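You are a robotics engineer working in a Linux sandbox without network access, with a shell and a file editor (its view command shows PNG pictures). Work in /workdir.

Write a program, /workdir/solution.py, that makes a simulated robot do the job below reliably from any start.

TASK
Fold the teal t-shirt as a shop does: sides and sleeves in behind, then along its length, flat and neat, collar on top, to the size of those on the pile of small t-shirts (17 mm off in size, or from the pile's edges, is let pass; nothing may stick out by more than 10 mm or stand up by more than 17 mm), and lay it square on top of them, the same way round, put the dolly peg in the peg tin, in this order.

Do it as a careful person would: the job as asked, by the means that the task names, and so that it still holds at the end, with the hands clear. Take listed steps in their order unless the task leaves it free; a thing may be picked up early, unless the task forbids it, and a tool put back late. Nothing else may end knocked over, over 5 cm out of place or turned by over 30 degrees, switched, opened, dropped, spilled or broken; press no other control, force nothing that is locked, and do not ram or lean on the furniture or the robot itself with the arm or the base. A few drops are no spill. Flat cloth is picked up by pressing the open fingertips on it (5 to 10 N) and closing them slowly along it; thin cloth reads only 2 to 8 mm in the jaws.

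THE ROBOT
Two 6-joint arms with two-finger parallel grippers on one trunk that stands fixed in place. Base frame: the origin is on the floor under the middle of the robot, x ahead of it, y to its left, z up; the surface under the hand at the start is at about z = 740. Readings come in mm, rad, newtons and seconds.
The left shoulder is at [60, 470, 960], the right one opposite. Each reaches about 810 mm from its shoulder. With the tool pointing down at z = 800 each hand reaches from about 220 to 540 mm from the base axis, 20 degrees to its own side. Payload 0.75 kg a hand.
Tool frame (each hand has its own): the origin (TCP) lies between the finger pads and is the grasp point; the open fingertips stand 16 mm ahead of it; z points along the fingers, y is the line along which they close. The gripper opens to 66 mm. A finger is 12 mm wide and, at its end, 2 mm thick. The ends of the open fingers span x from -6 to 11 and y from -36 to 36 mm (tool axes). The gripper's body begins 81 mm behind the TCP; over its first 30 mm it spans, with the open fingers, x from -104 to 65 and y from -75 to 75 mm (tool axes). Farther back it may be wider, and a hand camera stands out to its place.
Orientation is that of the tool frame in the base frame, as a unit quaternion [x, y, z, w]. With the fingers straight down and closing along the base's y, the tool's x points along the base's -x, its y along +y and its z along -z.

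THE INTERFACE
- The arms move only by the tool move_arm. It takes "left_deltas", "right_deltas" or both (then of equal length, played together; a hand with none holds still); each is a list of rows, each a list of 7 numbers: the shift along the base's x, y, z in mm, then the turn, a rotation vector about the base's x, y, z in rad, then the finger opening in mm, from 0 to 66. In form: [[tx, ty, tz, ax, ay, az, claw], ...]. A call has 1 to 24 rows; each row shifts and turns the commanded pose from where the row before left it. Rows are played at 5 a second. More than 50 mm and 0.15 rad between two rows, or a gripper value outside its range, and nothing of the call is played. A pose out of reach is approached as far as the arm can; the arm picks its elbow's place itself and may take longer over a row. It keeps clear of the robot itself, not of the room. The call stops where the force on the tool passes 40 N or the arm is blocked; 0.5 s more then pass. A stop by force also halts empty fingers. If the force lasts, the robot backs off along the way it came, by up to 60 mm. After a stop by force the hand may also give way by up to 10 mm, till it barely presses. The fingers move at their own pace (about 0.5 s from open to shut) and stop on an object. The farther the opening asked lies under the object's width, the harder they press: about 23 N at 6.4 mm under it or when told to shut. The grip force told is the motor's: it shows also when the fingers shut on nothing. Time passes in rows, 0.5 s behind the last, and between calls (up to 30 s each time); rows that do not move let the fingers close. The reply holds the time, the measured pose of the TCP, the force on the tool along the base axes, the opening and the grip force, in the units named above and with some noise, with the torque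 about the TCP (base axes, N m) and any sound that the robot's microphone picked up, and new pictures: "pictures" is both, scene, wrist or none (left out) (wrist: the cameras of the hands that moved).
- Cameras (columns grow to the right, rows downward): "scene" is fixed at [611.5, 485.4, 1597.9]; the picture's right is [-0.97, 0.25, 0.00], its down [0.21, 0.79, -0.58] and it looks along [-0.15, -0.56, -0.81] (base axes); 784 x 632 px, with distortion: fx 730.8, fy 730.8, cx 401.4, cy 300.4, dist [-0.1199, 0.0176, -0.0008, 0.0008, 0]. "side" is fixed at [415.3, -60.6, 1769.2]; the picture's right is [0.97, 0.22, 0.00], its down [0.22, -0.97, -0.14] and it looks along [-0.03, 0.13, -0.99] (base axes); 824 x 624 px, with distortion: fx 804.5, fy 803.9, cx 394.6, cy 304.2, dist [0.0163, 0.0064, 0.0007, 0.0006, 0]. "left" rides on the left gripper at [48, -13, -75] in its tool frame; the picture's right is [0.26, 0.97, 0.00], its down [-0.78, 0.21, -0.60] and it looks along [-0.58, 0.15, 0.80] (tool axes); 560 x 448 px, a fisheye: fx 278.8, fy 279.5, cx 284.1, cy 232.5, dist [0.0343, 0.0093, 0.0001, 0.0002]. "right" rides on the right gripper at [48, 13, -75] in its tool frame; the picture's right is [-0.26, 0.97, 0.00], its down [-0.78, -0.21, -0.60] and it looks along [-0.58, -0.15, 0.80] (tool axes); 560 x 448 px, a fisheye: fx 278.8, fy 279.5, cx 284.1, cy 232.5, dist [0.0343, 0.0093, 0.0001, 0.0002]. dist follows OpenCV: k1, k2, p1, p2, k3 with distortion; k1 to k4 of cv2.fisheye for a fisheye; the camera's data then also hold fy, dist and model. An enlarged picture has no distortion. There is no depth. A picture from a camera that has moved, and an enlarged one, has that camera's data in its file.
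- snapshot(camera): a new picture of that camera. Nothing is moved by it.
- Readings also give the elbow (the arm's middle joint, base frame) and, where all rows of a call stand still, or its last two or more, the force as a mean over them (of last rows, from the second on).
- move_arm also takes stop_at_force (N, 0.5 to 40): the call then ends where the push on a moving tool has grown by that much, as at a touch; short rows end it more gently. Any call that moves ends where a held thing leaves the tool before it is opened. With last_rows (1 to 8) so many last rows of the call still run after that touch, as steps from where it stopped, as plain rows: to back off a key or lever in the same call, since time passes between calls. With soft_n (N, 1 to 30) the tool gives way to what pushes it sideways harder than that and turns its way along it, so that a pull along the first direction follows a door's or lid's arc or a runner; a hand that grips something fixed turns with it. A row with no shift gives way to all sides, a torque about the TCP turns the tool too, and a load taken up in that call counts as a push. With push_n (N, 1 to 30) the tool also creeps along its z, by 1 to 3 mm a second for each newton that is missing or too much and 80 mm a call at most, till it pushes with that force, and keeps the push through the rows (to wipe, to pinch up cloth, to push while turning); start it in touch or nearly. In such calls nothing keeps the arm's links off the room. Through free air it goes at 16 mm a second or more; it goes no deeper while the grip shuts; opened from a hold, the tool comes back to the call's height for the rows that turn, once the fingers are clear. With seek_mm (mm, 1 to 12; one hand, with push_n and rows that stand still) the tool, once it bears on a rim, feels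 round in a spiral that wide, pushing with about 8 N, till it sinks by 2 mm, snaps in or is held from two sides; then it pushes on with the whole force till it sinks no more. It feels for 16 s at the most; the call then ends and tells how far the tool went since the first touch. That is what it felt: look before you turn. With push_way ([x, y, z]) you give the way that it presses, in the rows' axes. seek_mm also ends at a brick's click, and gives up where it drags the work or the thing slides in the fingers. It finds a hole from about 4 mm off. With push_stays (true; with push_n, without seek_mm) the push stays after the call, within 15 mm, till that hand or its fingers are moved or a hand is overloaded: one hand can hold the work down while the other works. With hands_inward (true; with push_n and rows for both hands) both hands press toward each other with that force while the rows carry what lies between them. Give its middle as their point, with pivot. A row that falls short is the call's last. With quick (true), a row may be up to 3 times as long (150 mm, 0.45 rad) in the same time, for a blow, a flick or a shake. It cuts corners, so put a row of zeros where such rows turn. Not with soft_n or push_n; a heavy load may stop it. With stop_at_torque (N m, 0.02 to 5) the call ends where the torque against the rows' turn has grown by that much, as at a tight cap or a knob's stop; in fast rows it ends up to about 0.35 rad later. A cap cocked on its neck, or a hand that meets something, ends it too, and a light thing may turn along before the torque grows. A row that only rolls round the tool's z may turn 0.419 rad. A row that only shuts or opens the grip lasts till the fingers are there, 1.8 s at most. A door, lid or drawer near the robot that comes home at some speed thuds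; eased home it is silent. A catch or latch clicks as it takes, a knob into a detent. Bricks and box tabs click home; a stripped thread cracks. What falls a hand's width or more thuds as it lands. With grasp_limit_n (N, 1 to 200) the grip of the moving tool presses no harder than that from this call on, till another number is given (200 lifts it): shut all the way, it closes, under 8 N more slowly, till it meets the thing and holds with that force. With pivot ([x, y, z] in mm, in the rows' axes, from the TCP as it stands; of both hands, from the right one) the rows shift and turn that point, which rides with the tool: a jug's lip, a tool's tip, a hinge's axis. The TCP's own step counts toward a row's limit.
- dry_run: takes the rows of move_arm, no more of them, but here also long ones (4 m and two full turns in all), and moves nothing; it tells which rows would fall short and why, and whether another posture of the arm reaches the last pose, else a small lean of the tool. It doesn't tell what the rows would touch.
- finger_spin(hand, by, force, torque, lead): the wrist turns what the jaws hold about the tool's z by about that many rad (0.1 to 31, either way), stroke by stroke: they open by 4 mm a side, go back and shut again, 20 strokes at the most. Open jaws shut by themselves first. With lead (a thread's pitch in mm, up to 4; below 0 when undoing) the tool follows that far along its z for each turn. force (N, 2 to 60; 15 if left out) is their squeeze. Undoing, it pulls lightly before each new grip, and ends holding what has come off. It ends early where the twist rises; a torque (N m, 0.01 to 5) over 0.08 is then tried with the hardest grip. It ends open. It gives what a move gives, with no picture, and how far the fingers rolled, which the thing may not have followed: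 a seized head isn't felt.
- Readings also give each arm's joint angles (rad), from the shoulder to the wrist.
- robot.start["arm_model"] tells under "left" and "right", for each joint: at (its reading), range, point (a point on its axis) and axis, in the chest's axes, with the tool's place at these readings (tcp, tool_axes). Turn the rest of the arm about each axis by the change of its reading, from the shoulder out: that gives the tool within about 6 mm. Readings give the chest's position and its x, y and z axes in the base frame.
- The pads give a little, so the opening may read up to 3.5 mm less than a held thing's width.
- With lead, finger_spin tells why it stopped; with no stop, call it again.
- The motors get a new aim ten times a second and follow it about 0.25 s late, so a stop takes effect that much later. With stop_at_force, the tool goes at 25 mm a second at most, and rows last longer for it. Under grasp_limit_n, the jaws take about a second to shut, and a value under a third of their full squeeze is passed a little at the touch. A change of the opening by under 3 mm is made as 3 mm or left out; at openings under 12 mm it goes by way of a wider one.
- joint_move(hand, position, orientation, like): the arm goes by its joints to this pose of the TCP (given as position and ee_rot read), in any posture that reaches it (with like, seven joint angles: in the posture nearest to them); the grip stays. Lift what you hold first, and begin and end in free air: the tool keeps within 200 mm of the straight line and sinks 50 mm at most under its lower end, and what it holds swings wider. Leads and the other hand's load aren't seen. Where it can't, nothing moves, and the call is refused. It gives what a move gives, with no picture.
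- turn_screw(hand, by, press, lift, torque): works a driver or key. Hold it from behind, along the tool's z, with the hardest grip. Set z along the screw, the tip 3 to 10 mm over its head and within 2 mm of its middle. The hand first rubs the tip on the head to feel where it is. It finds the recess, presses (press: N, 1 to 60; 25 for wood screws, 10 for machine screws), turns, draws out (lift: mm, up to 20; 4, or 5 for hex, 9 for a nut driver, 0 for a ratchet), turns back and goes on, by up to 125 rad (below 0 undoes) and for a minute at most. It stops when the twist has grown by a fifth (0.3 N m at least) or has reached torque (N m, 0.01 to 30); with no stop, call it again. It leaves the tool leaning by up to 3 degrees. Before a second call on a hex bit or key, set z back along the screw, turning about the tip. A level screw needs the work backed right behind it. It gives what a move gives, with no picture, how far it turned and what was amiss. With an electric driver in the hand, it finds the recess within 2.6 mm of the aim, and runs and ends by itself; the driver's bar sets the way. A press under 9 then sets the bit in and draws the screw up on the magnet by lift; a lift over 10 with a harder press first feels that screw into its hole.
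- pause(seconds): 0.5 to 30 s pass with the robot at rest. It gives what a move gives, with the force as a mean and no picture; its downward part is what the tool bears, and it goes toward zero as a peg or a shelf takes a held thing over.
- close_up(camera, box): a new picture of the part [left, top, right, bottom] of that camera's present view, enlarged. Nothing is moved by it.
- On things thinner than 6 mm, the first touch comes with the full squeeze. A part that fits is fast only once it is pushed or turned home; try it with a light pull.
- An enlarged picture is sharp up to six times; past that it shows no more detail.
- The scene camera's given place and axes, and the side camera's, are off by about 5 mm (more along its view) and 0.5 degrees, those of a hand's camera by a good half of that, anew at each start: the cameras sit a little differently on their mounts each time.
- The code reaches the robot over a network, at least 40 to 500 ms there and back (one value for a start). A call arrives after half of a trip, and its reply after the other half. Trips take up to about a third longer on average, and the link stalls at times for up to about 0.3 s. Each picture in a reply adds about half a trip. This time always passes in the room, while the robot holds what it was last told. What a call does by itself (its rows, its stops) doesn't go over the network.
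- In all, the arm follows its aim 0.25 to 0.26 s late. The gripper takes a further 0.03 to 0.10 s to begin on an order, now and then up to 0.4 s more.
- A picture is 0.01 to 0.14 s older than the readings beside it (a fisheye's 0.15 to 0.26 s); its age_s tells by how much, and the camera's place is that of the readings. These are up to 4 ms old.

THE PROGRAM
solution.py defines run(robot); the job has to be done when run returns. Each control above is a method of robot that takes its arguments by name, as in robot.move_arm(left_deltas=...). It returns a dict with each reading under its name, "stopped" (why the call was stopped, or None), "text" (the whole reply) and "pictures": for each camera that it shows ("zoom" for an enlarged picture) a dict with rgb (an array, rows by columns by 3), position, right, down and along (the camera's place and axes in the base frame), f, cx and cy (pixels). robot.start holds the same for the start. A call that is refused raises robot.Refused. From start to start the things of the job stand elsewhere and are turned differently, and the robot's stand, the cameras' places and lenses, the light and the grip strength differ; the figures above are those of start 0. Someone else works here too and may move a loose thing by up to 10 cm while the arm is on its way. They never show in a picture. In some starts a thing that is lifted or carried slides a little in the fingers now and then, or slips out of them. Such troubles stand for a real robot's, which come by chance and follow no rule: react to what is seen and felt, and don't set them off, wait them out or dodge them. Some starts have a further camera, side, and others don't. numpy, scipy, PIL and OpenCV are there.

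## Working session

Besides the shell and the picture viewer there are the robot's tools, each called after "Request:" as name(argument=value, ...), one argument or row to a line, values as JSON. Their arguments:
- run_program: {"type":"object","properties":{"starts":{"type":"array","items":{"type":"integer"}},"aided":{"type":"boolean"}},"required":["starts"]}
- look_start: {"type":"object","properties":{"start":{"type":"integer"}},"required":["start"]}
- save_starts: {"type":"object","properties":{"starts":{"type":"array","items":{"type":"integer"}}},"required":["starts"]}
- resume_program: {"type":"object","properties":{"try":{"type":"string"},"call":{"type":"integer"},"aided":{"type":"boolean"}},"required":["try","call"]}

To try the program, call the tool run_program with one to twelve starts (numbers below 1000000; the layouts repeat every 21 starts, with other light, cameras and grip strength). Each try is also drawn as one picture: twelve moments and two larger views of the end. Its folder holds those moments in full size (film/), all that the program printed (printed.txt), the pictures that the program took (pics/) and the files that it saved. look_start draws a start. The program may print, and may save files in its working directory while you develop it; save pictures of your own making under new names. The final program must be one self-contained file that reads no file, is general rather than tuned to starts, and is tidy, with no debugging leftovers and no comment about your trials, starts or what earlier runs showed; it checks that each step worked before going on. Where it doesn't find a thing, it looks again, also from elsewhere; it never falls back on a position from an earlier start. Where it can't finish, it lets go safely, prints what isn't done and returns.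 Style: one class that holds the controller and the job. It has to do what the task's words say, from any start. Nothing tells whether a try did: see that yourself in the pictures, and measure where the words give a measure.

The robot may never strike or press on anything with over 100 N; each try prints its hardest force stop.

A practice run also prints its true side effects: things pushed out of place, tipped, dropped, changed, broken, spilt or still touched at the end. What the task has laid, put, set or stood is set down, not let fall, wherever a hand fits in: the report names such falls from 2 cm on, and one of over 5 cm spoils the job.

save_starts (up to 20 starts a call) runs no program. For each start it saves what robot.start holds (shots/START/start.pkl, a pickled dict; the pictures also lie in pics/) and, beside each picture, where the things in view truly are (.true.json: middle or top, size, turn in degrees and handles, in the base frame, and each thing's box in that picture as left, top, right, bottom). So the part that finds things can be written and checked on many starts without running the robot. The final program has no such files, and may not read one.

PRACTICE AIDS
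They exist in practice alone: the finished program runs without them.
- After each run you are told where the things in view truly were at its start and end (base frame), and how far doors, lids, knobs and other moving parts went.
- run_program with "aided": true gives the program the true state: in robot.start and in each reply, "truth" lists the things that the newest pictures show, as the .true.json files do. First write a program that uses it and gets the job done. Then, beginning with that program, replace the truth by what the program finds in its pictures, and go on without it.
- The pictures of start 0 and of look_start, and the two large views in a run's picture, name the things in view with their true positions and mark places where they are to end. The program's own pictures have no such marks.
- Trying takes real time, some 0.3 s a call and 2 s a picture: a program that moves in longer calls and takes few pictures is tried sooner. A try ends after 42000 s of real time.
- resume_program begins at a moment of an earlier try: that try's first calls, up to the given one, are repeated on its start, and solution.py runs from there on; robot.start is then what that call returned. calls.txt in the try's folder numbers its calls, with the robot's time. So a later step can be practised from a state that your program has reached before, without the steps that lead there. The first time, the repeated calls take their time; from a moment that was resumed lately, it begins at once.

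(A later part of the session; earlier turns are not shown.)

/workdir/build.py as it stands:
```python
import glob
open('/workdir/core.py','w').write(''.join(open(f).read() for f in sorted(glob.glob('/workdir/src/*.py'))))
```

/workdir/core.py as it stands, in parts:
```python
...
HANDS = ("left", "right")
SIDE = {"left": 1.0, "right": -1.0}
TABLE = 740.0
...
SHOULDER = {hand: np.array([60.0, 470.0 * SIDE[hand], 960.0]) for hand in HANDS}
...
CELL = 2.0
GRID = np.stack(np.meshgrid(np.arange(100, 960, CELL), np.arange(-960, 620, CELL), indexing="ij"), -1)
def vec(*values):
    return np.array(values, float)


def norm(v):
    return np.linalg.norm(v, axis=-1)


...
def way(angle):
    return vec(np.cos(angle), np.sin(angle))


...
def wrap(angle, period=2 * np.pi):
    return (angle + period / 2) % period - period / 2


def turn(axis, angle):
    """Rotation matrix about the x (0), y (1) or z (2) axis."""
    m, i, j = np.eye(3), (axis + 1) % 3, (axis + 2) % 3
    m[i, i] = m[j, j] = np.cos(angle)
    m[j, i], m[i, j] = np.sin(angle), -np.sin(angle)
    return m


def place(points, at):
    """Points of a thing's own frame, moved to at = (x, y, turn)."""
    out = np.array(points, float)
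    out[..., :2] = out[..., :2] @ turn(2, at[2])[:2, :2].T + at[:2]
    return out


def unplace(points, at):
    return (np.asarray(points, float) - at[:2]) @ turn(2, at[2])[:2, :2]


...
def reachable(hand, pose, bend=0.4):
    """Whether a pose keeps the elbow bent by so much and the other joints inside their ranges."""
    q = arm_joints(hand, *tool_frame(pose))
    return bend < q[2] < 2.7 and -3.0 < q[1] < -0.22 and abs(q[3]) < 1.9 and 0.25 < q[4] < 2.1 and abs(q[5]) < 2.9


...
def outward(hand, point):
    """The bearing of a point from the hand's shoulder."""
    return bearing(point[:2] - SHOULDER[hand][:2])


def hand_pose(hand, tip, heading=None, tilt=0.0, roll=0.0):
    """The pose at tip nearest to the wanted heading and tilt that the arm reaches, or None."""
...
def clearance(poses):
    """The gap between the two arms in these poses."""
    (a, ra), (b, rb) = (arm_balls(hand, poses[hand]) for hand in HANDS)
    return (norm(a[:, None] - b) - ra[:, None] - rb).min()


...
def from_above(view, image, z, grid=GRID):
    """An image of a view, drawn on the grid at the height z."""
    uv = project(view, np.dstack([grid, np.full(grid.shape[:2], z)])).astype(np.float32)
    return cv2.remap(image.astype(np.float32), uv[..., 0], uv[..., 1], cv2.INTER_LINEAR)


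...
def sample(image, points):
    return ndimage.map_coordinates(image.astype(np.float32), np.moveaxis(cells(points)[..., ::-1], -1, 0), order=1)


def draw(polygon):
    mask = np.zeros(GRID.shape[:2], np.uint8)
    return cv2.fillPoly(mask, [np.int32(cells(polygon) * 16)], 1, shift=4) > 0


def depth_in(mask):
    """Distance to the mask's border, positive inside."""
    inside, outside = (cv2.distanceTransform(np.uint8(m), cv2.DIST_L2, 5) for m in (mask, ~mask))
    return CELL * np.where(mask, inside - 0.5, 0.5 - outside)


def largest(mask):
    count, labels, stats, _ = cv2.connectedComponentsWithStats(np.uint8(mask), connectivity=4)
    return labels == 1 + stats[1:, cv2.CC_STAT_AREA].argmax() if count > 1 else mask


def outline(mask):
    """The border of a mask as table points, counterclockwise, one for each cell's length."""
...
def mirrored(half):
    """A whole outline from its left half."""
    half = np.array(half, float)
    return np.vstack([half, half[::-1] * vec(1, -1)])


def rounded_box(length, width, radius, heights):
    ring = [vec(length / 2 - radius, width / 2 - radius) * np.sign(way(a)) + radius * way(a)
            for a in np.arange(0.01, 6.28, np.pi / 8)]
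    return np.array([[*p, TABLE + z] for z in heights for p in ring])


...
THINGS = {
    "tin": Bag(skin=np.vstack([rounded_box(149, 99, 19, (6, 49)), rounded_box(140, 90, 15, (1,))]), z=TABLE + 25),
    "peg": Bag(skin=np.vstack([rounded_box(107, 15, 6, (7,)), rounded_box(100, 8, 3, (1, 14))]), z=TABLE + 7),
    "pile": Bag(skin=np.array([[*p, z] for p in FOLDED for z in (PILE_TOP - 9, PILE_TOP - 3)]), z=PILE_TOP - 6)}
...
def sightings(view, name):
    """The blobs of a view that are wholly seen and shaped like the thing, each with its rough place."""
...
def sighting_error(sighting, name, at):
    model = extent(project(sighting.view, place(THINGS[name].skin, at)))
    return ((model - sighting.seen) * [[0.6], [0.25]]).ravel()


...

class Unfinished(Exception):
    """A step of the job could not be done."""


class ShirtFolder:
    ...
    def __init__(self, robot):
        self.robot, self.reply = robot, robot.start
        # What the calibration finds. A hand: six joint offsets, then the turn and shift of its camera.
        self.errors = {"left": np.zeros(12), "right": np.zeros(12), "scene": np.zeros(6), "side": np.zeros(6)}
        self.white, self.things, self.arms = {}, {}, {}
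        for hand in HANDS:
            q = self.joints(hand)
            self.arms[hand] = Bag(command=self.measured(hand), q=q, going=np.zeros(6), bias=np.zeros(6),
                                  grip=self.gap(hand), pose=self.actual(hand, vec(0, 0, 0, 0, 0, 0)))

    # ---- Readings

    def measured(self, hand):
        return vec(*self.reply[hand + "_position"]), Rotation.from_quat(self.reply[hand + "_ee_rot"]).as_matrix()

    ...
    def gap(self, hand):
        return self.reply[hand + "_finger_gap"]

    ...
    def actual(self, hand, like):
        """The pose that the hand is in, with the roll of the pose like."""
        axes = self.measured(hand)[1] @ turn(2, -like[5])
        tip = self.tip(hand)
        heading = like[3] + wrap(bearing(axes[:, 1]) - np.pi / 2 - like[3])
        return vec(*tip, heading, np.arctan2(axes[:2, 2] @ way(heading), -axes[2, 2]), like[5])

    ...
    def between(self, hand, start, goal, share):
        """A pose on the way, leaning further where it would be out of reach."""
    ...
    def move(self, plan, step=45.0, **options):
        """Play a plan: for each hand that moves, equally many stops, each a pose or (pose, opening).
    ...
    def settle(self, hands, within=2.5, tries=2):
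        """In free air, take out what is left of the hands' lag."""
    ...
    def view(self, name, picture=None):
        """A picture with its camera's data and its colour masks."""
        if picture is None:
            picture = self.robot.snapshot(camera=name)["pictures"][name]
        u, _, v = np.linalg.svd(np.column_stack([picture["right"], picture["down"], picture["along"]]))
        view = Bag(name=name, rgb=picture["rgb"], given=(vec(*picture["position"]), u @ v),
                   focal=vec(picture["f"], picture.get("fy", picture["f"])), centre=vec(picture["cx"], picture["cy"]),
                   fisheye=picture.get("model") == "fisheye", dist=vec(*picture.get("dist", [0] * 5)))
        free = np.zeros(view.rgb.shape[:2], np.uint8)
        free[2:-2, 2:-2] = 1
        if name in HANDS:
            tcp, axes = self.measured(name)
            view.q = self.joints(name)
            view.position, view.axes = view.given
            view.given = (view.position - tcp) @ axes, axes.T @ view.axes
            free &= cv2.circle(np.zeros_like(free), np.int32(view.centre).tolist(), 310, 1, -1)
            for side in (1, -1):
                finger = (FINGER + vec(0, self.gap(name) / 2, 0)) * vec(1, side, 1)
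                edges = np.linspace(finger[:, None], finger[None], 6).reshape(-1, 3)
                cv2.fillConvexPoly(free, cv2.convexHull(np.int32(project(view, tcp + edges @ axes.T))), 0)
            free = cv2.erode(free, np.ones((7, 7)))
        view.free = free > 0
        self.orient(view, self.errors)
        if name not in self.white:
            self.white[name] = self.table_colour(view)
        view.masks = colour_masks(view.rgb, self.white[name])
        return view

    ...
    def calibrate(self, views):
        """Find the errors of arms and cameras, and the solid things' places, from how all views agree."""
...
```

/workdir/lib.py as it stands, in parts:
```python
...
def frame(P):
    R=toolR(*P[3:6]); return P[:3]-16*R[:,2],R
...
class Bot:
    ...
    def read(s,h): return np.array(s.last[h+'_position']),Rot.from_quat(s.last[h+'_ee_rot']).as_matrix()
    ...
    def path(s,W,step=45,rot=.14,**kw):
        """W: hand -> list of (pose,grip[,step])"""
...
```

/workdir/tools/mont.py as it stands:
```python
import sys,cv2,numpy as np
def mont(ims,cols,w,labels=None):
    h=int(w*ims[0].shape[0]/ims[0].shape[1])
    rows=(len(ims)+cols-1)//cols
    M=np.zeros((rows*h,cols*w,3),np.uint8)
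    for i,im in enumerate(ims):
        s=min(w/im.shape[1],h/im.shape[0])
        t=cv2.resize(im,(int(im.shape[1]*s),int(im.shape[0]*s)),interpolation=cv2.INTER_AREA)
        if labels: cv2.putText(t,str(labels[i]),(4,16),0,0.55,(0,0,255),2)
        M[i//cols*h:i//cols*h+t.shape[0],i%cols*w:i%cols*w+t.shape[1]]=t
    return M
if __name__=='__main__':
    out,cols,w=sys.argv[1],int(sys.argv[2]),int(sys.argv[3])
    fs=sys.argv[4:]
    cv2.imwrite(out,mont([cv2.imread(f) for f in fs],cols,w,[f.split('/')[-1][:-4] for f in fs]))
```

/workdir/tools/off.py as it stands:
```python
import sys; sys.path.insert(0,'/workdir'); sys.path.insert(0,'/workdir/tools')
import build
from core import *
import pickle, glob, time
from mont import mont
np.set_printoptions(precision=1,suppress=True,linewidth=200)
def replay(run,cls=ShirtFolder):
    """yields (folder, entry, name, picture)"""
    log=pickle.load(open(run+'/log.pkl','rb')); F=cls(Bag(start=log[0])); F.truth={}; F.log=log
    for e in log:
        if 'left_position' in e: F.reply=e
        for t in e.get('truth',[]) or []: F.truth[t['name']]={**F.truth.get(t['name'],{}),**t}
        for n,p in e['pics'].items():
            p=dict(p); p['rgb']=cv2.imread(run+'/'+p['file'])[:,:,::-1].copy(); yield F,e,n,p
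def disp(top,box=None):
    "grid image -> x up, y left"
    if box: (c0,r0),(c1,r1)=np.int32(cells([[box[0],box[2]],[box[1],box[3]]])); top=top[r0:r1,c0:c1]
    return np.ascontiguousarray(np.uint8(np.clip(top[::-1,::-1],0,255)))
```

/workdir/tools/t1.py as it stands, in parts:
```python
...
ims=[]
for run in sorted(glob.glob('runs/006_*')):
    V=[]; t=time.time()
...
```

View /workdir/view/a.png

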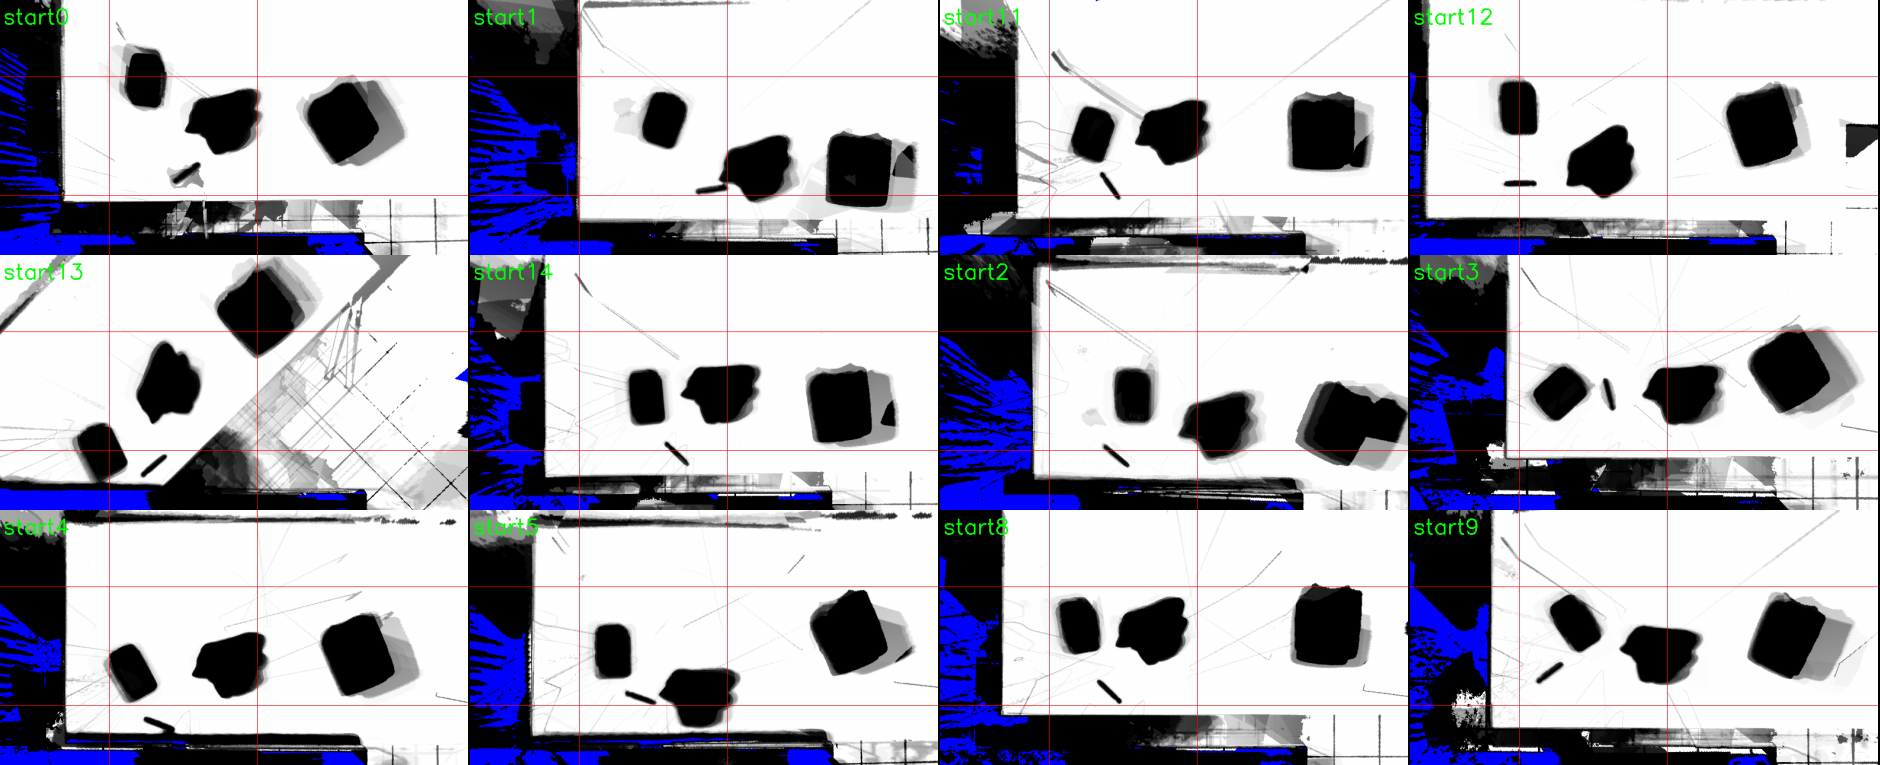

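```bash
cd /workdir; cat >> src/b_vision.py <<'E'
def sharpness(view):
    """How well a view shows each cell of the table: better from near and from straight above."""
    ray = np.dstack([GRID, np.full(GRID.shape[:2], TABLE)]) - view.position
    return ray[..., 2] ** 2 / (ray * ray).sum(-1) ** 2


def table_room(views, inside):
    """Each cell's distance from the table's edges: long straight steps in brightness around a point inside."""
    slope, total = 0, 1e-12
    for view in views:
        m = view.masks
        plain = view.free & (cv2.dilate(np.uint8(m.teal | m.tin | m.duck), np.ones((5, 5))) == 0)
        weight = cv2.erode(np.uint8(from_above(view, plain, TABLE) > 0.99), np.ones((9, 9))) * sharpness(view)
        shade = cv2.GaussianBlur(np.log(from_above(view, m.val, TABLE) + 0.15), (0, 0), 1.5)
        slope = slope + np.dstack(np.gradient(shade)) * weight[..., None]
        total = total + weight
    slope = slope / total[..., None]
    steep = (norm(slope) > 0.006) & (GRID[..., 0] > 200)
    points, slope = GRID[steep] - inside, slope[steep]

    def edge(angle):
        square = -slope @ way(angle) > 0.9 * norm(slope)
        reach = np.int32(np.clip(points[square] @ way(angle) / CELL, 0, 599))
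        length = CELL * np.bincount(reach, np.minimum(norm(slope[square]) / 0.015, 1), 600)
        length[:40] = 0
        strong = np.flatnonzero(length > max(260, 0.5 * length.max()))
        return length.max(), (strong[0] + length[strong[0]:strong[0] + 8].argmax()) * CELL if len(strong) else 2000

    skew = max(np.radians(np.arange(-60, 60, 0.7)), key=lambda a: edge(a + np.pi)[0] + edge(a + np.pi / 2)[0])
    rooms = [edge(skew + a)[1] - (GRID - inside) @ way(skew + a) for a in np.arange(4) * np.pi / 2]
    return np.minimum(np.min(rooms, axis=0), GRID[..., 0] - 200)


def cloth_map(views, z=TABLE + 4):
    """The shirt from above: the cells that every view which sees them shows as cloth."""
    cloth, seen = np.ones(GRID.shape[:2], np.float32), np.zeros(GRID.shape[:2], bool)
    duck = np.zeros(GRID.shape[:2], np.float32)
    for view in views:
        m = view.masks
        teal = m.teal & view.free
        whole = ndimage.binary_fill_holes(teal)
        count, labels = cv2.connectedComponents(np.uint8(m.duck & view.free))
        for label in np.unique(labels[cv2.dilate(np.uint8(teal), np.ones((5, 5))) > 0])[1:]:
            blob = np.uint8(labels == label)
            if teal[cv2.dilate(blob, np.ones((7, 7))) > cv2.dilate(blob, np.ones((3, 3)))].mean() > 0.4:
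                whole |= cv2.dilate(blob, np.ones((3, 3))) > 0
        whole = ndimage.binary_fill_holes(whole)
        sees = from_above(view, view.free & (whole | ~m.dark), z) > 0.99
        cloth = np.where(sees, np.minimum(cloth, from_above(view, cv2.GaussianBlur(np.float32(whole), (0, 0), 0.6), z)), cloth)
        duck = np.maximum(duck, from_above(view, m.duck & whole, z))
        seen |= sees
    mask = largest(cv2.morphologyEx(np.uint8(seen & (cloth > 0.5)), cv2.MORPH_OPEN, np.ones((3, 3))) > 0)
    area = mask.sum() * CELL ** 2
    if area < 6000:
        return None
    mask = ndimage.binary_fill_holes(mask)
    rim = cv2.dilate(np.uint8(mask), np.ones((5, 5))) > mask
    return Bag(mask=mask, area=area, centre=GRID[mask].mean(0), outline=outline(mask), depth=depth_in(mask),
               duck=GRID[mask & (duck > 0.5)], hidden=1 - seen[rim].mean(), views=views)


E
cat > src/d_things.py <<'E'
    # ---- Looking

    @staticmethod
    def own(hand, pose):
        """A pose of the right hand, mirrored for the left."""
        return vec(*pose) * (vec(1, -1, 1, -1, 1, -1) if hand == "left" else 1)

    def travel(self, goals, grip=None, height=TABLE + 125):
        """Take empty hands through free air to these poses, and the other hand out of their way."""
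        goals = dict(goals)
        for hand in HANDS:
            if hand not in goals and (self.arms[hand].pose[1] * SIDE[hand] < 400 or self.arms[hand].pose[2] < 1000):
                goals[hand] = self.own(hand, REST)
        plan = {}
        for hand, goal in goals.items():
            up, over = self.arms[hand].pose.copy(), goal.copy()
            up[2], over[2] = max(up[2], height), max(over[2], height)
            plan[hand] = [up, (over, grip), goal]
        for first in (None, *HANDS):
            ways = {h: [self.between(h, plan[h][0], plan[h][1][0], np.clip(2 * t - (h != first), 0, 1) if first else t)
                        for t in np.linspace(0.1, 0.9, 9)] for h in plan}
            if len(plan) < 2 or min(clearance(dict(zip(ways, poses))) for poses in zip(*ways.values())) > 5:
                break
        if first:
            plan = {h: [p[0], p[1], None, p[2]] if h == first else [p[0], None, p[1], p[2]] for h, p in plan.items()}
        return self.move({hand: [s for s in stops] for hand, stops in plan.items()})

    def look_from(self, goals):
        self.travel(goals, 66)
        return [self.view(hand) for hand in goals]

    def look_at(self, hand, point, distance, aside=0.0):
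        """A view of a point, with the fingers aimed at it from a distance; None if it is too far off."""
        heading = outward(hand, point) + aside
        for tilt in np.arange(0.1, 1.0, 0.05):
            pose = vec(*(point + distance * vec(*(-np.sin(tilt) * way(heading)), np.cos(tilt))), heading, tilt, 0)
            if reachable(hand, pose, 0.6):
                return self.look_from({hand: pose})[0]
        return None

    def survey(self):
        """Look the table over, calibrate, and find the table's edges and the things on it."""
        self.travel({}, 66)
        views = [self.view(name) for name in self.robot.start["pictures"] if name not in HANDS]
        for pose in (WIDE, ACROSS, OVER):
            views += self.look_from({hand: self.own(hand, pose) for hand in HANDS})
        self.calibrate(views)
        for hand, names in (("left", ("tin", "peg")), ("right", ("peg", "tin", "pile"))):
            for name in names:
                if name in self.things:
                    point = vec(*self.things[name][:2], THINGS[name].z)
                    views += [self.look_at(hand, point, *how) for how in CLOSE_LOOKS[name]]
        views = [view for view in views if view]
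        self.calibrate(views)
        cloth = cloth_map(views[:8])
        if cloth is None:
            raise Unfinished("the teal t-shirt is not in sight")
        self.room = table_room(views, cloth.centre)
        self.cloth = cloth
        for name in THINGS:
            if name not in self.things:
                self.locate(name)

    def nearer_hand(self, point):
        return min(HANDS, key=lambda hand: norm(point[:2] - SHOULDER[hand][:2]))

    def sight(self, name, views):
        """Take a thing's place from the views, if they show it."""
        found = [s for view in views if view for s in sightings(view, name) if sample(self.room, s.at[None, :2])[0] > -20]
        if not found:
            return False
        best = max(found, key=lambda s: s.seen[1].mean())
        self.things[name] = least_squares(lambda at: sighting_error(best, name, at), best.at, x_scale=(10, 10, 0.1)).x
        return True

    def locate(self, name, hand=None):
        """Look at a thing from close by; where it is not where it was, search the table for it."""
        distance = CLOSE_LOOKS[name][-1][0]
        searches = [OVER, WIDE, ACROSS]
        for attempt in range(8):
            if name in self.things:
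                before = self.things[name]
                point = vec(*before[:2], THINGS[name].z)
                view = self.look_at(hand or self.nearer_hand(point), point, distance, (0, 0.6, -0.6)[attempt % 3])
                if self.sight(name, [view]):
                    if norm(self.things[name][:2] - before[:2]) < 35:
                        return self.things[name]
                    continue
            self.sight(name, self.look_from({h: self.own(h, searches[attempt % 3]) for h in HANDS}))
        raise Unfinished(f"the {name} cannot be found")

    # ---- The tin and the peg

    def grasp(self, name, hand):
        """The best pose in which a hand can take the thing, and what speaks against it."""
        at, best = self.things[name], (None, np.inf)
        for x, y, z, along, penalty in GRASPS[name]:
            for heading in at[2] + along + vec(0, np.pi):
                pose = hand_pose(hand, place(vec(x, y, TABLE + z), at), heading)
                if pose is not None:
                    cost = penalty + 4 * abs(wrap(pose[3] - heading)) + pose[4] + 0.3 * abs(pose[3] - outward(hand, pose))
                    best = min(best, (pose, cost), key=lambda option: option[1])
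        return best

    def take(self, name, hand):
        """Grip the tin by a wall or the peg by its middle. Returns the thing's place in the hand's frame."""
        low, high = GRIPPED[name]
        for _ in range(5):
            at = self.locate(name, hand)
            pose = self.grasp(name, hand)[0]
            if pose is None:
                return None
            self.travel({hand: pose + vec(0, 0, 45, 0, 0, 0)}, 36)
            self.settle([hand])
            if self.move({hand: [pose]}, step=15):
                self.settle([hand], within=4, tries=1)
                self.move({hand: [(None, 0)]})
                if low < self.gap(hand) < high:
                    heading = self.arms[hand].pose[3]
                    squared = wrap(at[2] - heading) - wrap(at[2] - heading, np.pi / 2)
                    return vec(*unplace(at[:2], vec(*self.tip(hand)[:2], heading)), squared)
            self.move({hand: [(None, 30)]})
        raise Unfinished(f"the {name} could not be gripped")

    def keep_out(self, without):
        """Distance of each cell from the other things on the table."""
        taken = self.cloth.mask.copy() if self.cloth else np.zeros(GRID.shape[:2], bool)
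        for name, at in self.things.items():
            if name != without:
                taken |= draw(cv2.convexHull(np.float32(place(THINGS[name].skin, at)[:, :2]))[:, 0])
        return -depth_in(taken)

    def bring(self, name, hand, held, goal, rise=0.0, over=0.0):
        """Carry the held thing low to goal = (x, y, hand's heading) and set it down. False if it slipped."""
        start = self.arms[hand].pose
        tip = goal[:2] - place(held[:2], vec(0, 0, goal[2]))
        end = hand_pose(hand, vec(*tip, start[2] + rise), goal[2], start[4])
        if end is not None:
            track = np.linspace(vec(*start[:2], start[3]), vec(*end[:2], end[3]), 25)
            swept = np.vstack([place(place(THINGS[name].skin, held), at)[:, :2] for at in track[2:]])
            lift = vec(0, 0, max(over, 12 if sample(self.keep_out(name), swept).min() > 10 else 90), 0, 0, 0)
            if (self.move({hand: [start + lift, end + lift]}, step=35) and self.gap(hand) > GRIPPED[name][0]):
                self.settle([hand], within=4, tries=1)
                arrived = self.move({hand: [end]}, step=12) and self.gap(hand) > GRIPPED[name][0]
                self.settle([hand], within=4, tries=1)
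                self.move({hand: [(None, self.gap(hand) + 13)]})
                self.things[name] = vec(*place(held[:2], vec(*end[:2], end[3])), end[3] + held[2])
                self.move({hand: [end + vec(0, 0, 70, 0, 0, 0)]}, step=25)
                return arrived
        self.let_go(hand, start[2])
        return False

    def let_go(self, hand, z):
        """Lower what the hand may still hold to the height z, open, and rise."""
        pose = self.arms[hand].pose.copy()
        if self.gap(hand) > 0.7:
            pose[2] = z
            self.move({hand: [pose]}, step=15)
        self.move({hand: [(None, 32), pose + vec(0, 0, 60, 0, 0, 0)]}, step=25)

    def parking(self, name, hand, held):
        """A free place (x, y, hand's heading) for the thing, well away from the work, and how good it is."""
        free = np.minimum(self.keep_out(name) - 40, np.minimum(-depth_in(draw(self.work_area())), 3 * (self.room - 12)))
        skin, best = place(THINGS[name].skin, held)[:, :2], (None, -np.inf)
        for reach in np.arange(300, 715, 20):
            for angle in np.arange(-1.2, 0.8, 0.05) * SIDE[hand]:
                tip = SHOULDER[hand][:2] + reach * way(angle)
                for heading in angle + vec(0, -0.3, 0.3):
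                    at = vec(*tip, heading)
                    score = min(sample(free, place(skin, at)).min(), 70) - 0.03 * norm(tip - self.things[name][:2])
                    if score > best[1] and reachable(hand, vec(*tip, TABLE + 10, heading, np.clip((reach - 480) / 280, 0, 0.8), 0)):
                        best = vec(*place(held[:2], at), heading), score
        return best

    def work_area(self):
        return place(WORK_AREA, self.bench)

    def hand_for(self, name, hand):
        """Make sure that this hand can take the thing: if need be, the other one fetches it."""
        other = HANDS[hand == "left"]
        if self.grasp(name, hand)[1] > 2.6 > self.grasp(name, other)[1]:
            held = self.take(name, other)
            if held is not None:
                self.bring(name, other, held, vec(370, 40 * SIDE[hand], -SIDE[other] * np.pi / 2))

    def clear_away(self, name):
        """Set the thing aside if it lies where the shirt is to be folded."""
        inside = depth_in(draw(self.work_area()))
        for _ in range(5):
            if sample(inside, place(THINGS[name].skin, self.things[name])).max() < 5:
                return
            guess = vec(45, 48, 0) if name == "tin" else np.zeros(3)
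            hand = "left" if self.parking(name, "left", guess)[1] > -15 else "right"
            self.hand_for(name, hand)
            held = self.take(name, hand)
            if held is not None:
                self.homes.setdefault(name, self.things[name])
                self.bring(name, hand, held, self.parking(name, hand, held)[0])
                self.locate(name, hand)
        raise Unfinished(f"the {name} could not be set aside")

    def put_tin_back(self):
        home = self.homes.get("tin")
        for _ in range(5):
            at = self.locate("tin")
            if home is None or (norm(at[:2] - home[:2]) < 20 and abs(wrap(at[2] - home[2], np.pi)) < 0.2):
                return
            hand = min(HANDS, key=lambda h: self.grasp("tin", h)[1] + 2 * (norm(home[:2] - SHOULDER[h][:2]) > 760))
            held = self.take("tin", hand)
            if held is not None:
                facing = outward(hand, home)
                self.bring("tin", hand, held, vec(*home[:2], facing + wrap(home[2] - held[2] - facing, np.pi)))
        raise Unfinished("the tin could not be put back")

    def peg_in_tin(self, view):
        """Whether the view shows the peg on the tin's floor."""
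        floor = draw(place(rounded_box(144, 94, 15, (0,)), self.things["tin"]))
        return (from_above(view, view.masks.peg & view.free, TABLE + 10)[floor] > 0.5).sum() * CELL ** 2 > 450

    def put_peg_in_tin(self):
        for _ in range(5):
            hand = self.nearer_hand(self.things["tin"])
            tin = self.locate("tin", hand)
            if self.peg_in_tin(self.view(hand)):
                return
            self.hand_for("peg", hand)
            held = self.take("peg", hand)
            if held is not None:
                facing = outward(hand, tin)
                self.bring("peg", hand, held, vec(*tin[:2], facing + wrap(tin[2] - facing, np.pi)), rise=9, over=66)
        raise Unfinished("the peg is not in the tin")

E
python - <<'E'
p='/workdir/src/c_control.py'; s=open(p).read()
s=s.replace('''class Unfinished''','''# Poses of the right hand (the left one mirrors them): out of the way, and three that overlook the table.
REST = (300, -470, 1080, 0, 0, 0)
OVER = (378, -185, 1150, 0.5, 0.08, -1.45)
ACROSS = (460, -215, 1160, 0.8, 0.43, 2.0)
WIDE = (400, -556, 1210, 0.5, 0.25, 1.7)
# Close looks at the solid things: distance, and heading off the arm's own.
CLOSE_LOOKS = {"tin": ((230, 0.0),), "peg": ((200, 0.9), (110, 0.0)), "pile": ((340, 0.8), (340, 0.0))}
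# Where they can be gripped (place in their own frame, the jaws' lie, a penalty), and what the jaws then read.
GRASPS = {"peg": [(0, 0, 2, 0, 0)],
          "tin": [(x, y, 28, 0, abs(x) / 150) for x in (-35, 0, 35) for y in (-49, 49)]
          + [(x, 0, 28, np.pi / 2, 0.4) for x in (-74, 74)]}
GRIPPED = {"peg": (8, 19), "tin": (0.6, 7)}
# What must be clear for the folding, about the middle of the hem.
WORK_AREA = mirrored([(-70, 0), (-70, 250), (330, 275), (440, 150), (450, 0)])


class Unfinished''')
s=s.replace("self.white, self.things, self.arms = {}, {}, {}","self.white, self.things, self.homes, self.arms = {}, {}, {}, {}\n        self.room, self.cloth, self.bench = None, None, vec(300, 0, 0)")
s=s.replace('''                                  grip=self.gap(hand), pose=self.actual(hand, vec(0, 0, 0, 0, 0, 0)))
''','''                                  grip=self.gap(hand), pose=self.actual(hand, vec(0, 0, 0, 0, 0, 0)))
            self.arms[hand].command = self.measured(hand)[0] + vec(0, 0, 8), turn(1, np.pi)
''')
open(p,'w').write(s)
E
cat > dev.py <<'E'
import sys,os,re,time,pickle,traceback; sys.path.insert(0,'/workdir')
from core import *
import core
np.set_printoptions(precision=1,suppress=True,linewidth=200)
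def say(*a):
    with open('out.txt','a') as f: print(*a,file=f)
START=int(re.search(r"start(\d+)",os.getcwd()+'start0').group(1))
class Spy:
    def __init__(s,robot):
        s.r=robot; s.start=robot.start; s.Refused=robot.Refused; s.log=[]; s.n=0; s.truth={}; s.F=None; s.note(robot.start,'start',{},0)
    def note(s,r,name,kw,dt):
        for t in r.get('truth',[]) or []: s.truth[t['name']]={**s.truth.get(t['name'],{}),**t}
        e={k:v for k,v in r.items() if k!='pictures'}; e['call']=(name,kw); e['n']=s.n; e['dt']=dt; e['pics']={}
        if s.F: e['errors']=s.F.errors; e['arms']={h:Bag(**vars(a)) for h,a in s.F.arms.items()}
        for c,p in r.get('pictures',{}).items():
            e['pics'][c]={k:v for k,v in p.items() if k!='rgb'}; e['pics'][c]['file']=f'p{s.n:03d}_{c}.jpg'
            cv2.imwrite(e['pics'][c]['file'],p['rgb'][:,:,::-1],[cv2.IMWRITE_JPEG_QUALITY,97,cv2.IMWRITE_JPEG_SAMPLING_FACTOR,cv2.IMWRITE_JPEG_SAMPLING_FACTOR_444])
        s.log.append(pickle.loads(pickle.dumps(e)))
    def save(s): pickle.dump(s.log,open('log.pkl','wb'))
    def __getattr__(s,name):
        def call(**kw):
            t=time.time(); r=getattr(s.r,name)(**kw); s.n+=1; s.note(r,name,kw,time.time()-t)
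            if name=='move_arm':
                F=s.F; F.reply=r; who=[f.name for f in traceback.extract_stack() if 'core' in f.filename or 'solution' in f.filename][-3:-1]
                o=f"#{s.n} {'/'.join(who)} t={r['time_s']} real={time.time()-t:.0f}"
                for h in HANDS:
                    if h+'_deltas' in kw: o+=f" {h[0]}:{F.tip(h).round()} t{F.arms[h].pose[4]:.1f} e={(F.tip(h)-F.arms[h].pose[:3]).round()} Fz={r[h+'_wrist_force'][2]:.0f} g={r[h+'_finger_gap']}"
                say(o)
                x=[l[:230] for l in r['text'].split('\n') if not l.startswith(('left_','right_','chest','time','left joints','right joints','stops so'))]
                if x: say('    !!',x)
            return r
        return call
def launch(robot,cls,job):
    spy=Spy(robot); F=cls(spy); spy.F=F; F.spy=spy
    try: job(F)
    except Exception: say(traceback.format_exc()); print(traceback.format_exc()[-300:])
    finally: spy.save()
def state(F): return {k:v for k,v in vars(F).items() if k not in('robot','spy','reply','cloth')}
E
cat > tools/t3.py <<'E'
from off import *
ims=[]
for run in sorted(glob.glob('runs/006_*')):
    V=[]
    for F,e,n,p in replay(run):
        if e['n']>0 and (n in HANDS or e['n']<4): V.append(F.view(n,p))
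    F.calibrate(V); t=time.time(); c=cloth_map(V); room=table_room(V,c.centre); num=0;den=1e-12
    for v in V:
        w=from_above(v,v.free&~v.masks.dark,TABLE)*sharpness(v); num=num+w[...,None]*from_above(v,v.rgb,TABLE); den=den+w
    im=num/den[...,None]; im[abs(room)<3]=(255,0,0); im[abs(c.depth)<3]=(255,255,0)
    ims.append(disp(im)[:,:,::-1].copy()); cv2.putText(ims[-1],run[9:],(5,40),0,1.2,(0,255,0),2)
print(time.time()-t)
cv2.imwrite('view/a.png',mont(ims,4,470))
for P in(OVER,ACROSS,WIDE,REST): print([reachable(h,F.own(h,P)) for h in HANDS],clearance({h:F.own(h,P) for h in HANDS}))
E
rm -f view/a.png; python tools/t3.py
```

```text
4.857757329940796
[np.True_, np.True_] 99.08273480161645
[np.True_, np.True_] 339.9598256176292
[np.True_, np.True_] 892.1250873734742
[np.True_, np.True_] 768.0
```

View /workdir/view/a.png

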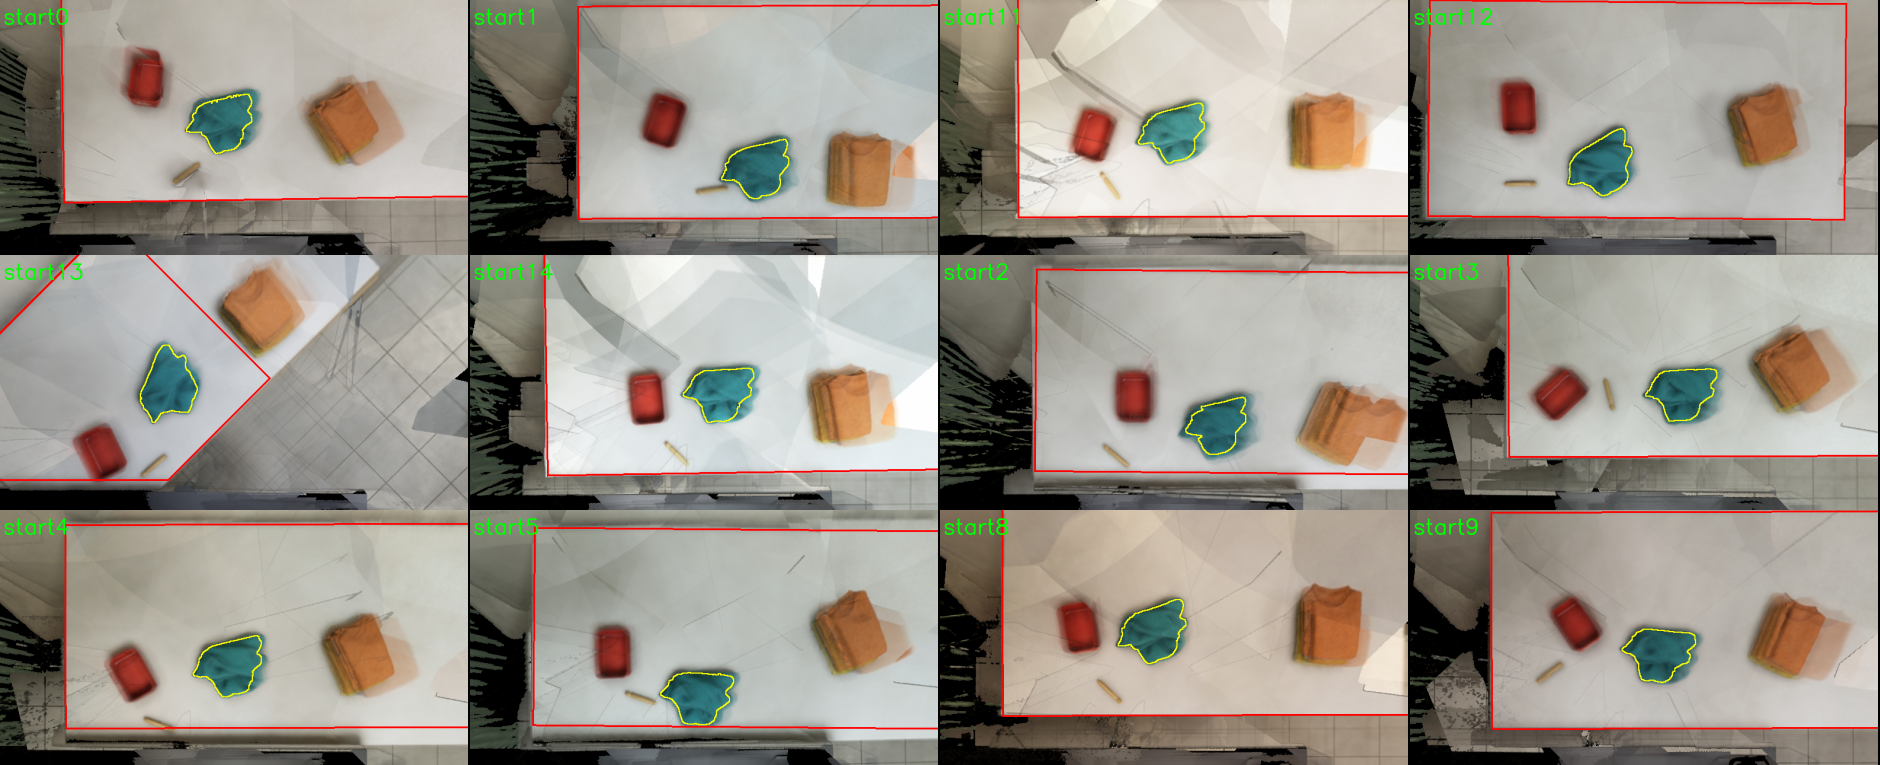

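```bash
cd /workdir && ls && wc -l src/*.py && cat src/a_geometry.py
```

```text
__pycache__
build.py
cam.py
core.py
dev.py
lib.py
pics
runs
shots
solution.py
src
start0
tools
view
  162 src/a_geometry.py
  205 src/b_vision.py
  204 src/c_control.py
  232 src/d_things.py
  803 total
"""Fold the teal t-shirt, lay it on the pile, then put the dolly peg in the peg tin.

Lengths are in mm and angles in rad, in the base frame. A hand pose is the array
[x, y, z, heading, tilt, roll]: where the fingertips are, the way the hand leans, how far
it leans from straight down, and its turn about the fingers.
"""
from types import SimpleNamespace as Bag

import cv2
import numpy as np
from scipy import ndimage
from scipy.optimize import least_squares
from scipy.spatial.transform import Rotation

HANDS = ("left", "right")
SIDE = {"left": 1.0, "right": -1.0}
TABLE = 740.0

# The arm: links, joint axes, and how its soft joints lag (degrees; plain, and per unit of load).
SHOULDER = {hand: np.array([60.0, 470.0 * SIDE[hand], 960.0]) for hand in HANDS}
UPPER_ARM, FOREARM, WRIST, FINGERTIP = 305.9, 300.0, 199.7, 16.0
JOINT_AXES = (2, 1, 1, 0, 1, 0)
TOOL_AXES = np.array([[0.0, 0, 1], [0, 1, 0], [-1, 0, 0]])
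SAG = np.radians([0, -1.28, -0.35, 0, -0.5, 0])
FRICTION = np.radians([0.22, 0.54, 0.13, 0.22, 0.28, 0.25])
LOAD_FRICTION = np.radians([0, 0.66, 0.81, 0, 0.3, 0])

# Balls (x, y, z, radius in tool axes) that cover a gripper with its brackets.
GRIPPER = np.array([
    [2, 0, 0, 22], [0, -18, -35, 32], [0, 18, -35, 32], [0, -50, -92, 36], [0, 50, -92, 36],
    [45, 0, -90, 36], [-60, 0, -105, 34], [-104, 0, -118, 44], [0, 0, -130, 50], [0, 0, -190, 50]], float)
# Outline of one finger as its camera sees it (tool axes, y from the finger's inner face).
FINGER = np.array([
    [-5, -1, 17], [-5, 3, 17], [8, -1, 17], [26, -4, -62], [22, 46, -70], [-20, -3, -70],
    [-12, 50, -44], [-12, 30, -24], [14, 46, -38]], float)

# The top view of the table: row = x, column = y.
CELL = 2.0
GRID = np.stack(np.meshgrid(np.arange(100, 960, CELL), np.arange(-960, 620, CELL), indexing="ij"), -1)


def vec(*values):
    return np.array(values, float)


def norm(v):
    return np.linalg.norm(v, axis=-1)


def unit(v):
    return np.asarray(v, float) / max(norm(v), 1e-9)


def bearing(v):
    return np.arctan2(v[1], v[0])


def way(angle):
    return vec(np.cos(angle), np.sin(angle))


def left_of(v):
    return vec(-v[1], v[0])


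def wrap(angle, period=2 * np.pi):
    return (angle + period / 2) % period - period / 2


def turn(axis, angle):
    """Rotation matrix about the x (0), y (1) or z (2) axis."""
    m, i, j = np.eye(3), (axis + 1) % 3, (axis + 2) % 3
    m[i, i] = m[j, j] = np.cos(angle)
    m[j, i], m[i, j] = np.sin(angle), -np.sin(angle)
    return m


def place(points, at):
    """Points of a thing's own frame, moved to at = (x, y, turn)."""
    out = np.array(points, float)
    out[..., :2] = out[..., :2] @ turn(2, at[2])[:2, :2].T + at[:2]
    return out


def unplace(points, at):
    return (np.asarray(points, float) - at[:2]) @ turn(2, at[2])[:2, :2]


def tool_frame(pose):
    axes = turn(2, pose[3]) @ turn(1, np.pi - pose[4]) @ turn(2, pose[5])
    return pose[:3] - FINGERTIP * axes[:, 2], axes


def arm_chain(hand, q):
    """Forward kinematics: the TCP, the tool's axes, and each joint's axis and place."""
    frame, point, axes, points = np.eye(3), SHOULDER[hand], [], []
    for axis, length, angle in zip(JOINT_AXES, (0, UPPER_ARM, FOREARM, 0, WRIST, 0), q):
        axes.append(frame[:, axis])
        points.append(point)
        frame = frame @ turn(axis, angle)
        point = point + frame[:, 0] * length
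    return point, frame @ TOOL_AXES, np.array(axes), np.array(points)


def arm_joints(hand, tcp, axes):
    """Inverse kinematics, elbow up."""
    w = tcp - WRIST * axes[:, 2] - SHOULDER[hand]
    d = np.clip(norm(w), 50, UPPER_ARM + FOREARM - 0.01)
    lift = np.arccos((UPPER_ARM ** 2 + d * d - FOREARM ** 2) / (2 * UPPER_ARM * d))
    bend = np.arccos((d * d - UPPER_ARM ** 2 - FOREARM ** 2) / (2 * UPPER_ARM * FOREARM))
    base, raised = bearing(w), -np.arctan2(w[2], norm(w[:2])) - lift
    m = (turn(2, base) @ turn(1, raised + bend)).T @ axes @ TOOL_AXES.T
    return vec(base, raised, bend, np.arctan2(m[1, 0], -m[2, 0]), np.arccos(np.clip(m[0, 0], -1, 1)),
               np.arctan2(m[0, 1], m[0, 2]))


def reachable(hand, pose, bend=0.4):
    """Whether a pose keeps the elbow bent by so much and the other joints inside their ranges."""
    q = arm_joints(hand, *tool_frame(pose))
    return bend < q[2] < 2.7 and -3.0 < q[1] < -0.22 and abs(q[3]) < 1.9 and 0.25 < q[4] < 2.1 and abs(q[5]) < 2.9


def joint_lag(hand, q, going):
    """How far the command has to lead each joint, for the ways (-1 to 1) in which they last moved."""
    tcp, _, axes, points = arm_chain(hand, q)
    load = np.zeros(6)
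    for mass, at, last in ((1.03, points[2], 1), (0.68, points[3], 2), (1.0, tcp, 5)):
        load[:last + 1] -= mass * np.cross(axes, at - points)[:last + 1, 2] / 1000
    return SAG * load + going * (FRICTION + LOAD_FRICTION * abs(load))


def outward(hand, point):
    """The bearing of a point from the hand's shoulder."""
    return bearing(point[:2] - SHOULDER[hand][:2])


def hand_pose(hand, tip, heading=None, tilt=0.0, roll=0.0):
    """The pose at tip nearest to the wanted heading and tilt that the arm reaches, or None."""
    home = outward(hand, tip)
    aside = 0.0 if heading is None else wrap(heading - home)
    steepest = np.interp(tip[2] - TABLE, (5, 110, 300), (0.84, 1.2, 1.7))
    for share in np.linspace(1, 0, 11 if aside else 1) if aside else (0,):
        for lean in (*np.arange(min(tilt, steepest), steepest, 0.04), steepest, *np.arange(tilt, -0.01, -0.1)):
            pose = vec(*tip, home + share * aside, lean, roll)
            if reachable(hand, pose):
                return pose
    return None


def arm_balls(hand, pose):
    tcp, axes = tool_frame(pose)
    elbow, wrist = arm_chain(hand, arm_joints(hand, tcp, axes))[3][2:4]
    forearm = np.linspace(wrist, elbow, 7)
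    return np.vstack([tcp + GRIPPER[:, :3] @ axes.T, forearm]), np.r_[GRIPPER[:, 3], [45.0] * 7]


def clearance(poses):
    """The gap between the two arms in these poses."""
    (a, ra), (b, rb) = (arm_balls(hand, poses[hand]) for hand in HANDS)
    return (norm(a[:, None] - b) - ra[:, None] - rb).min()
```

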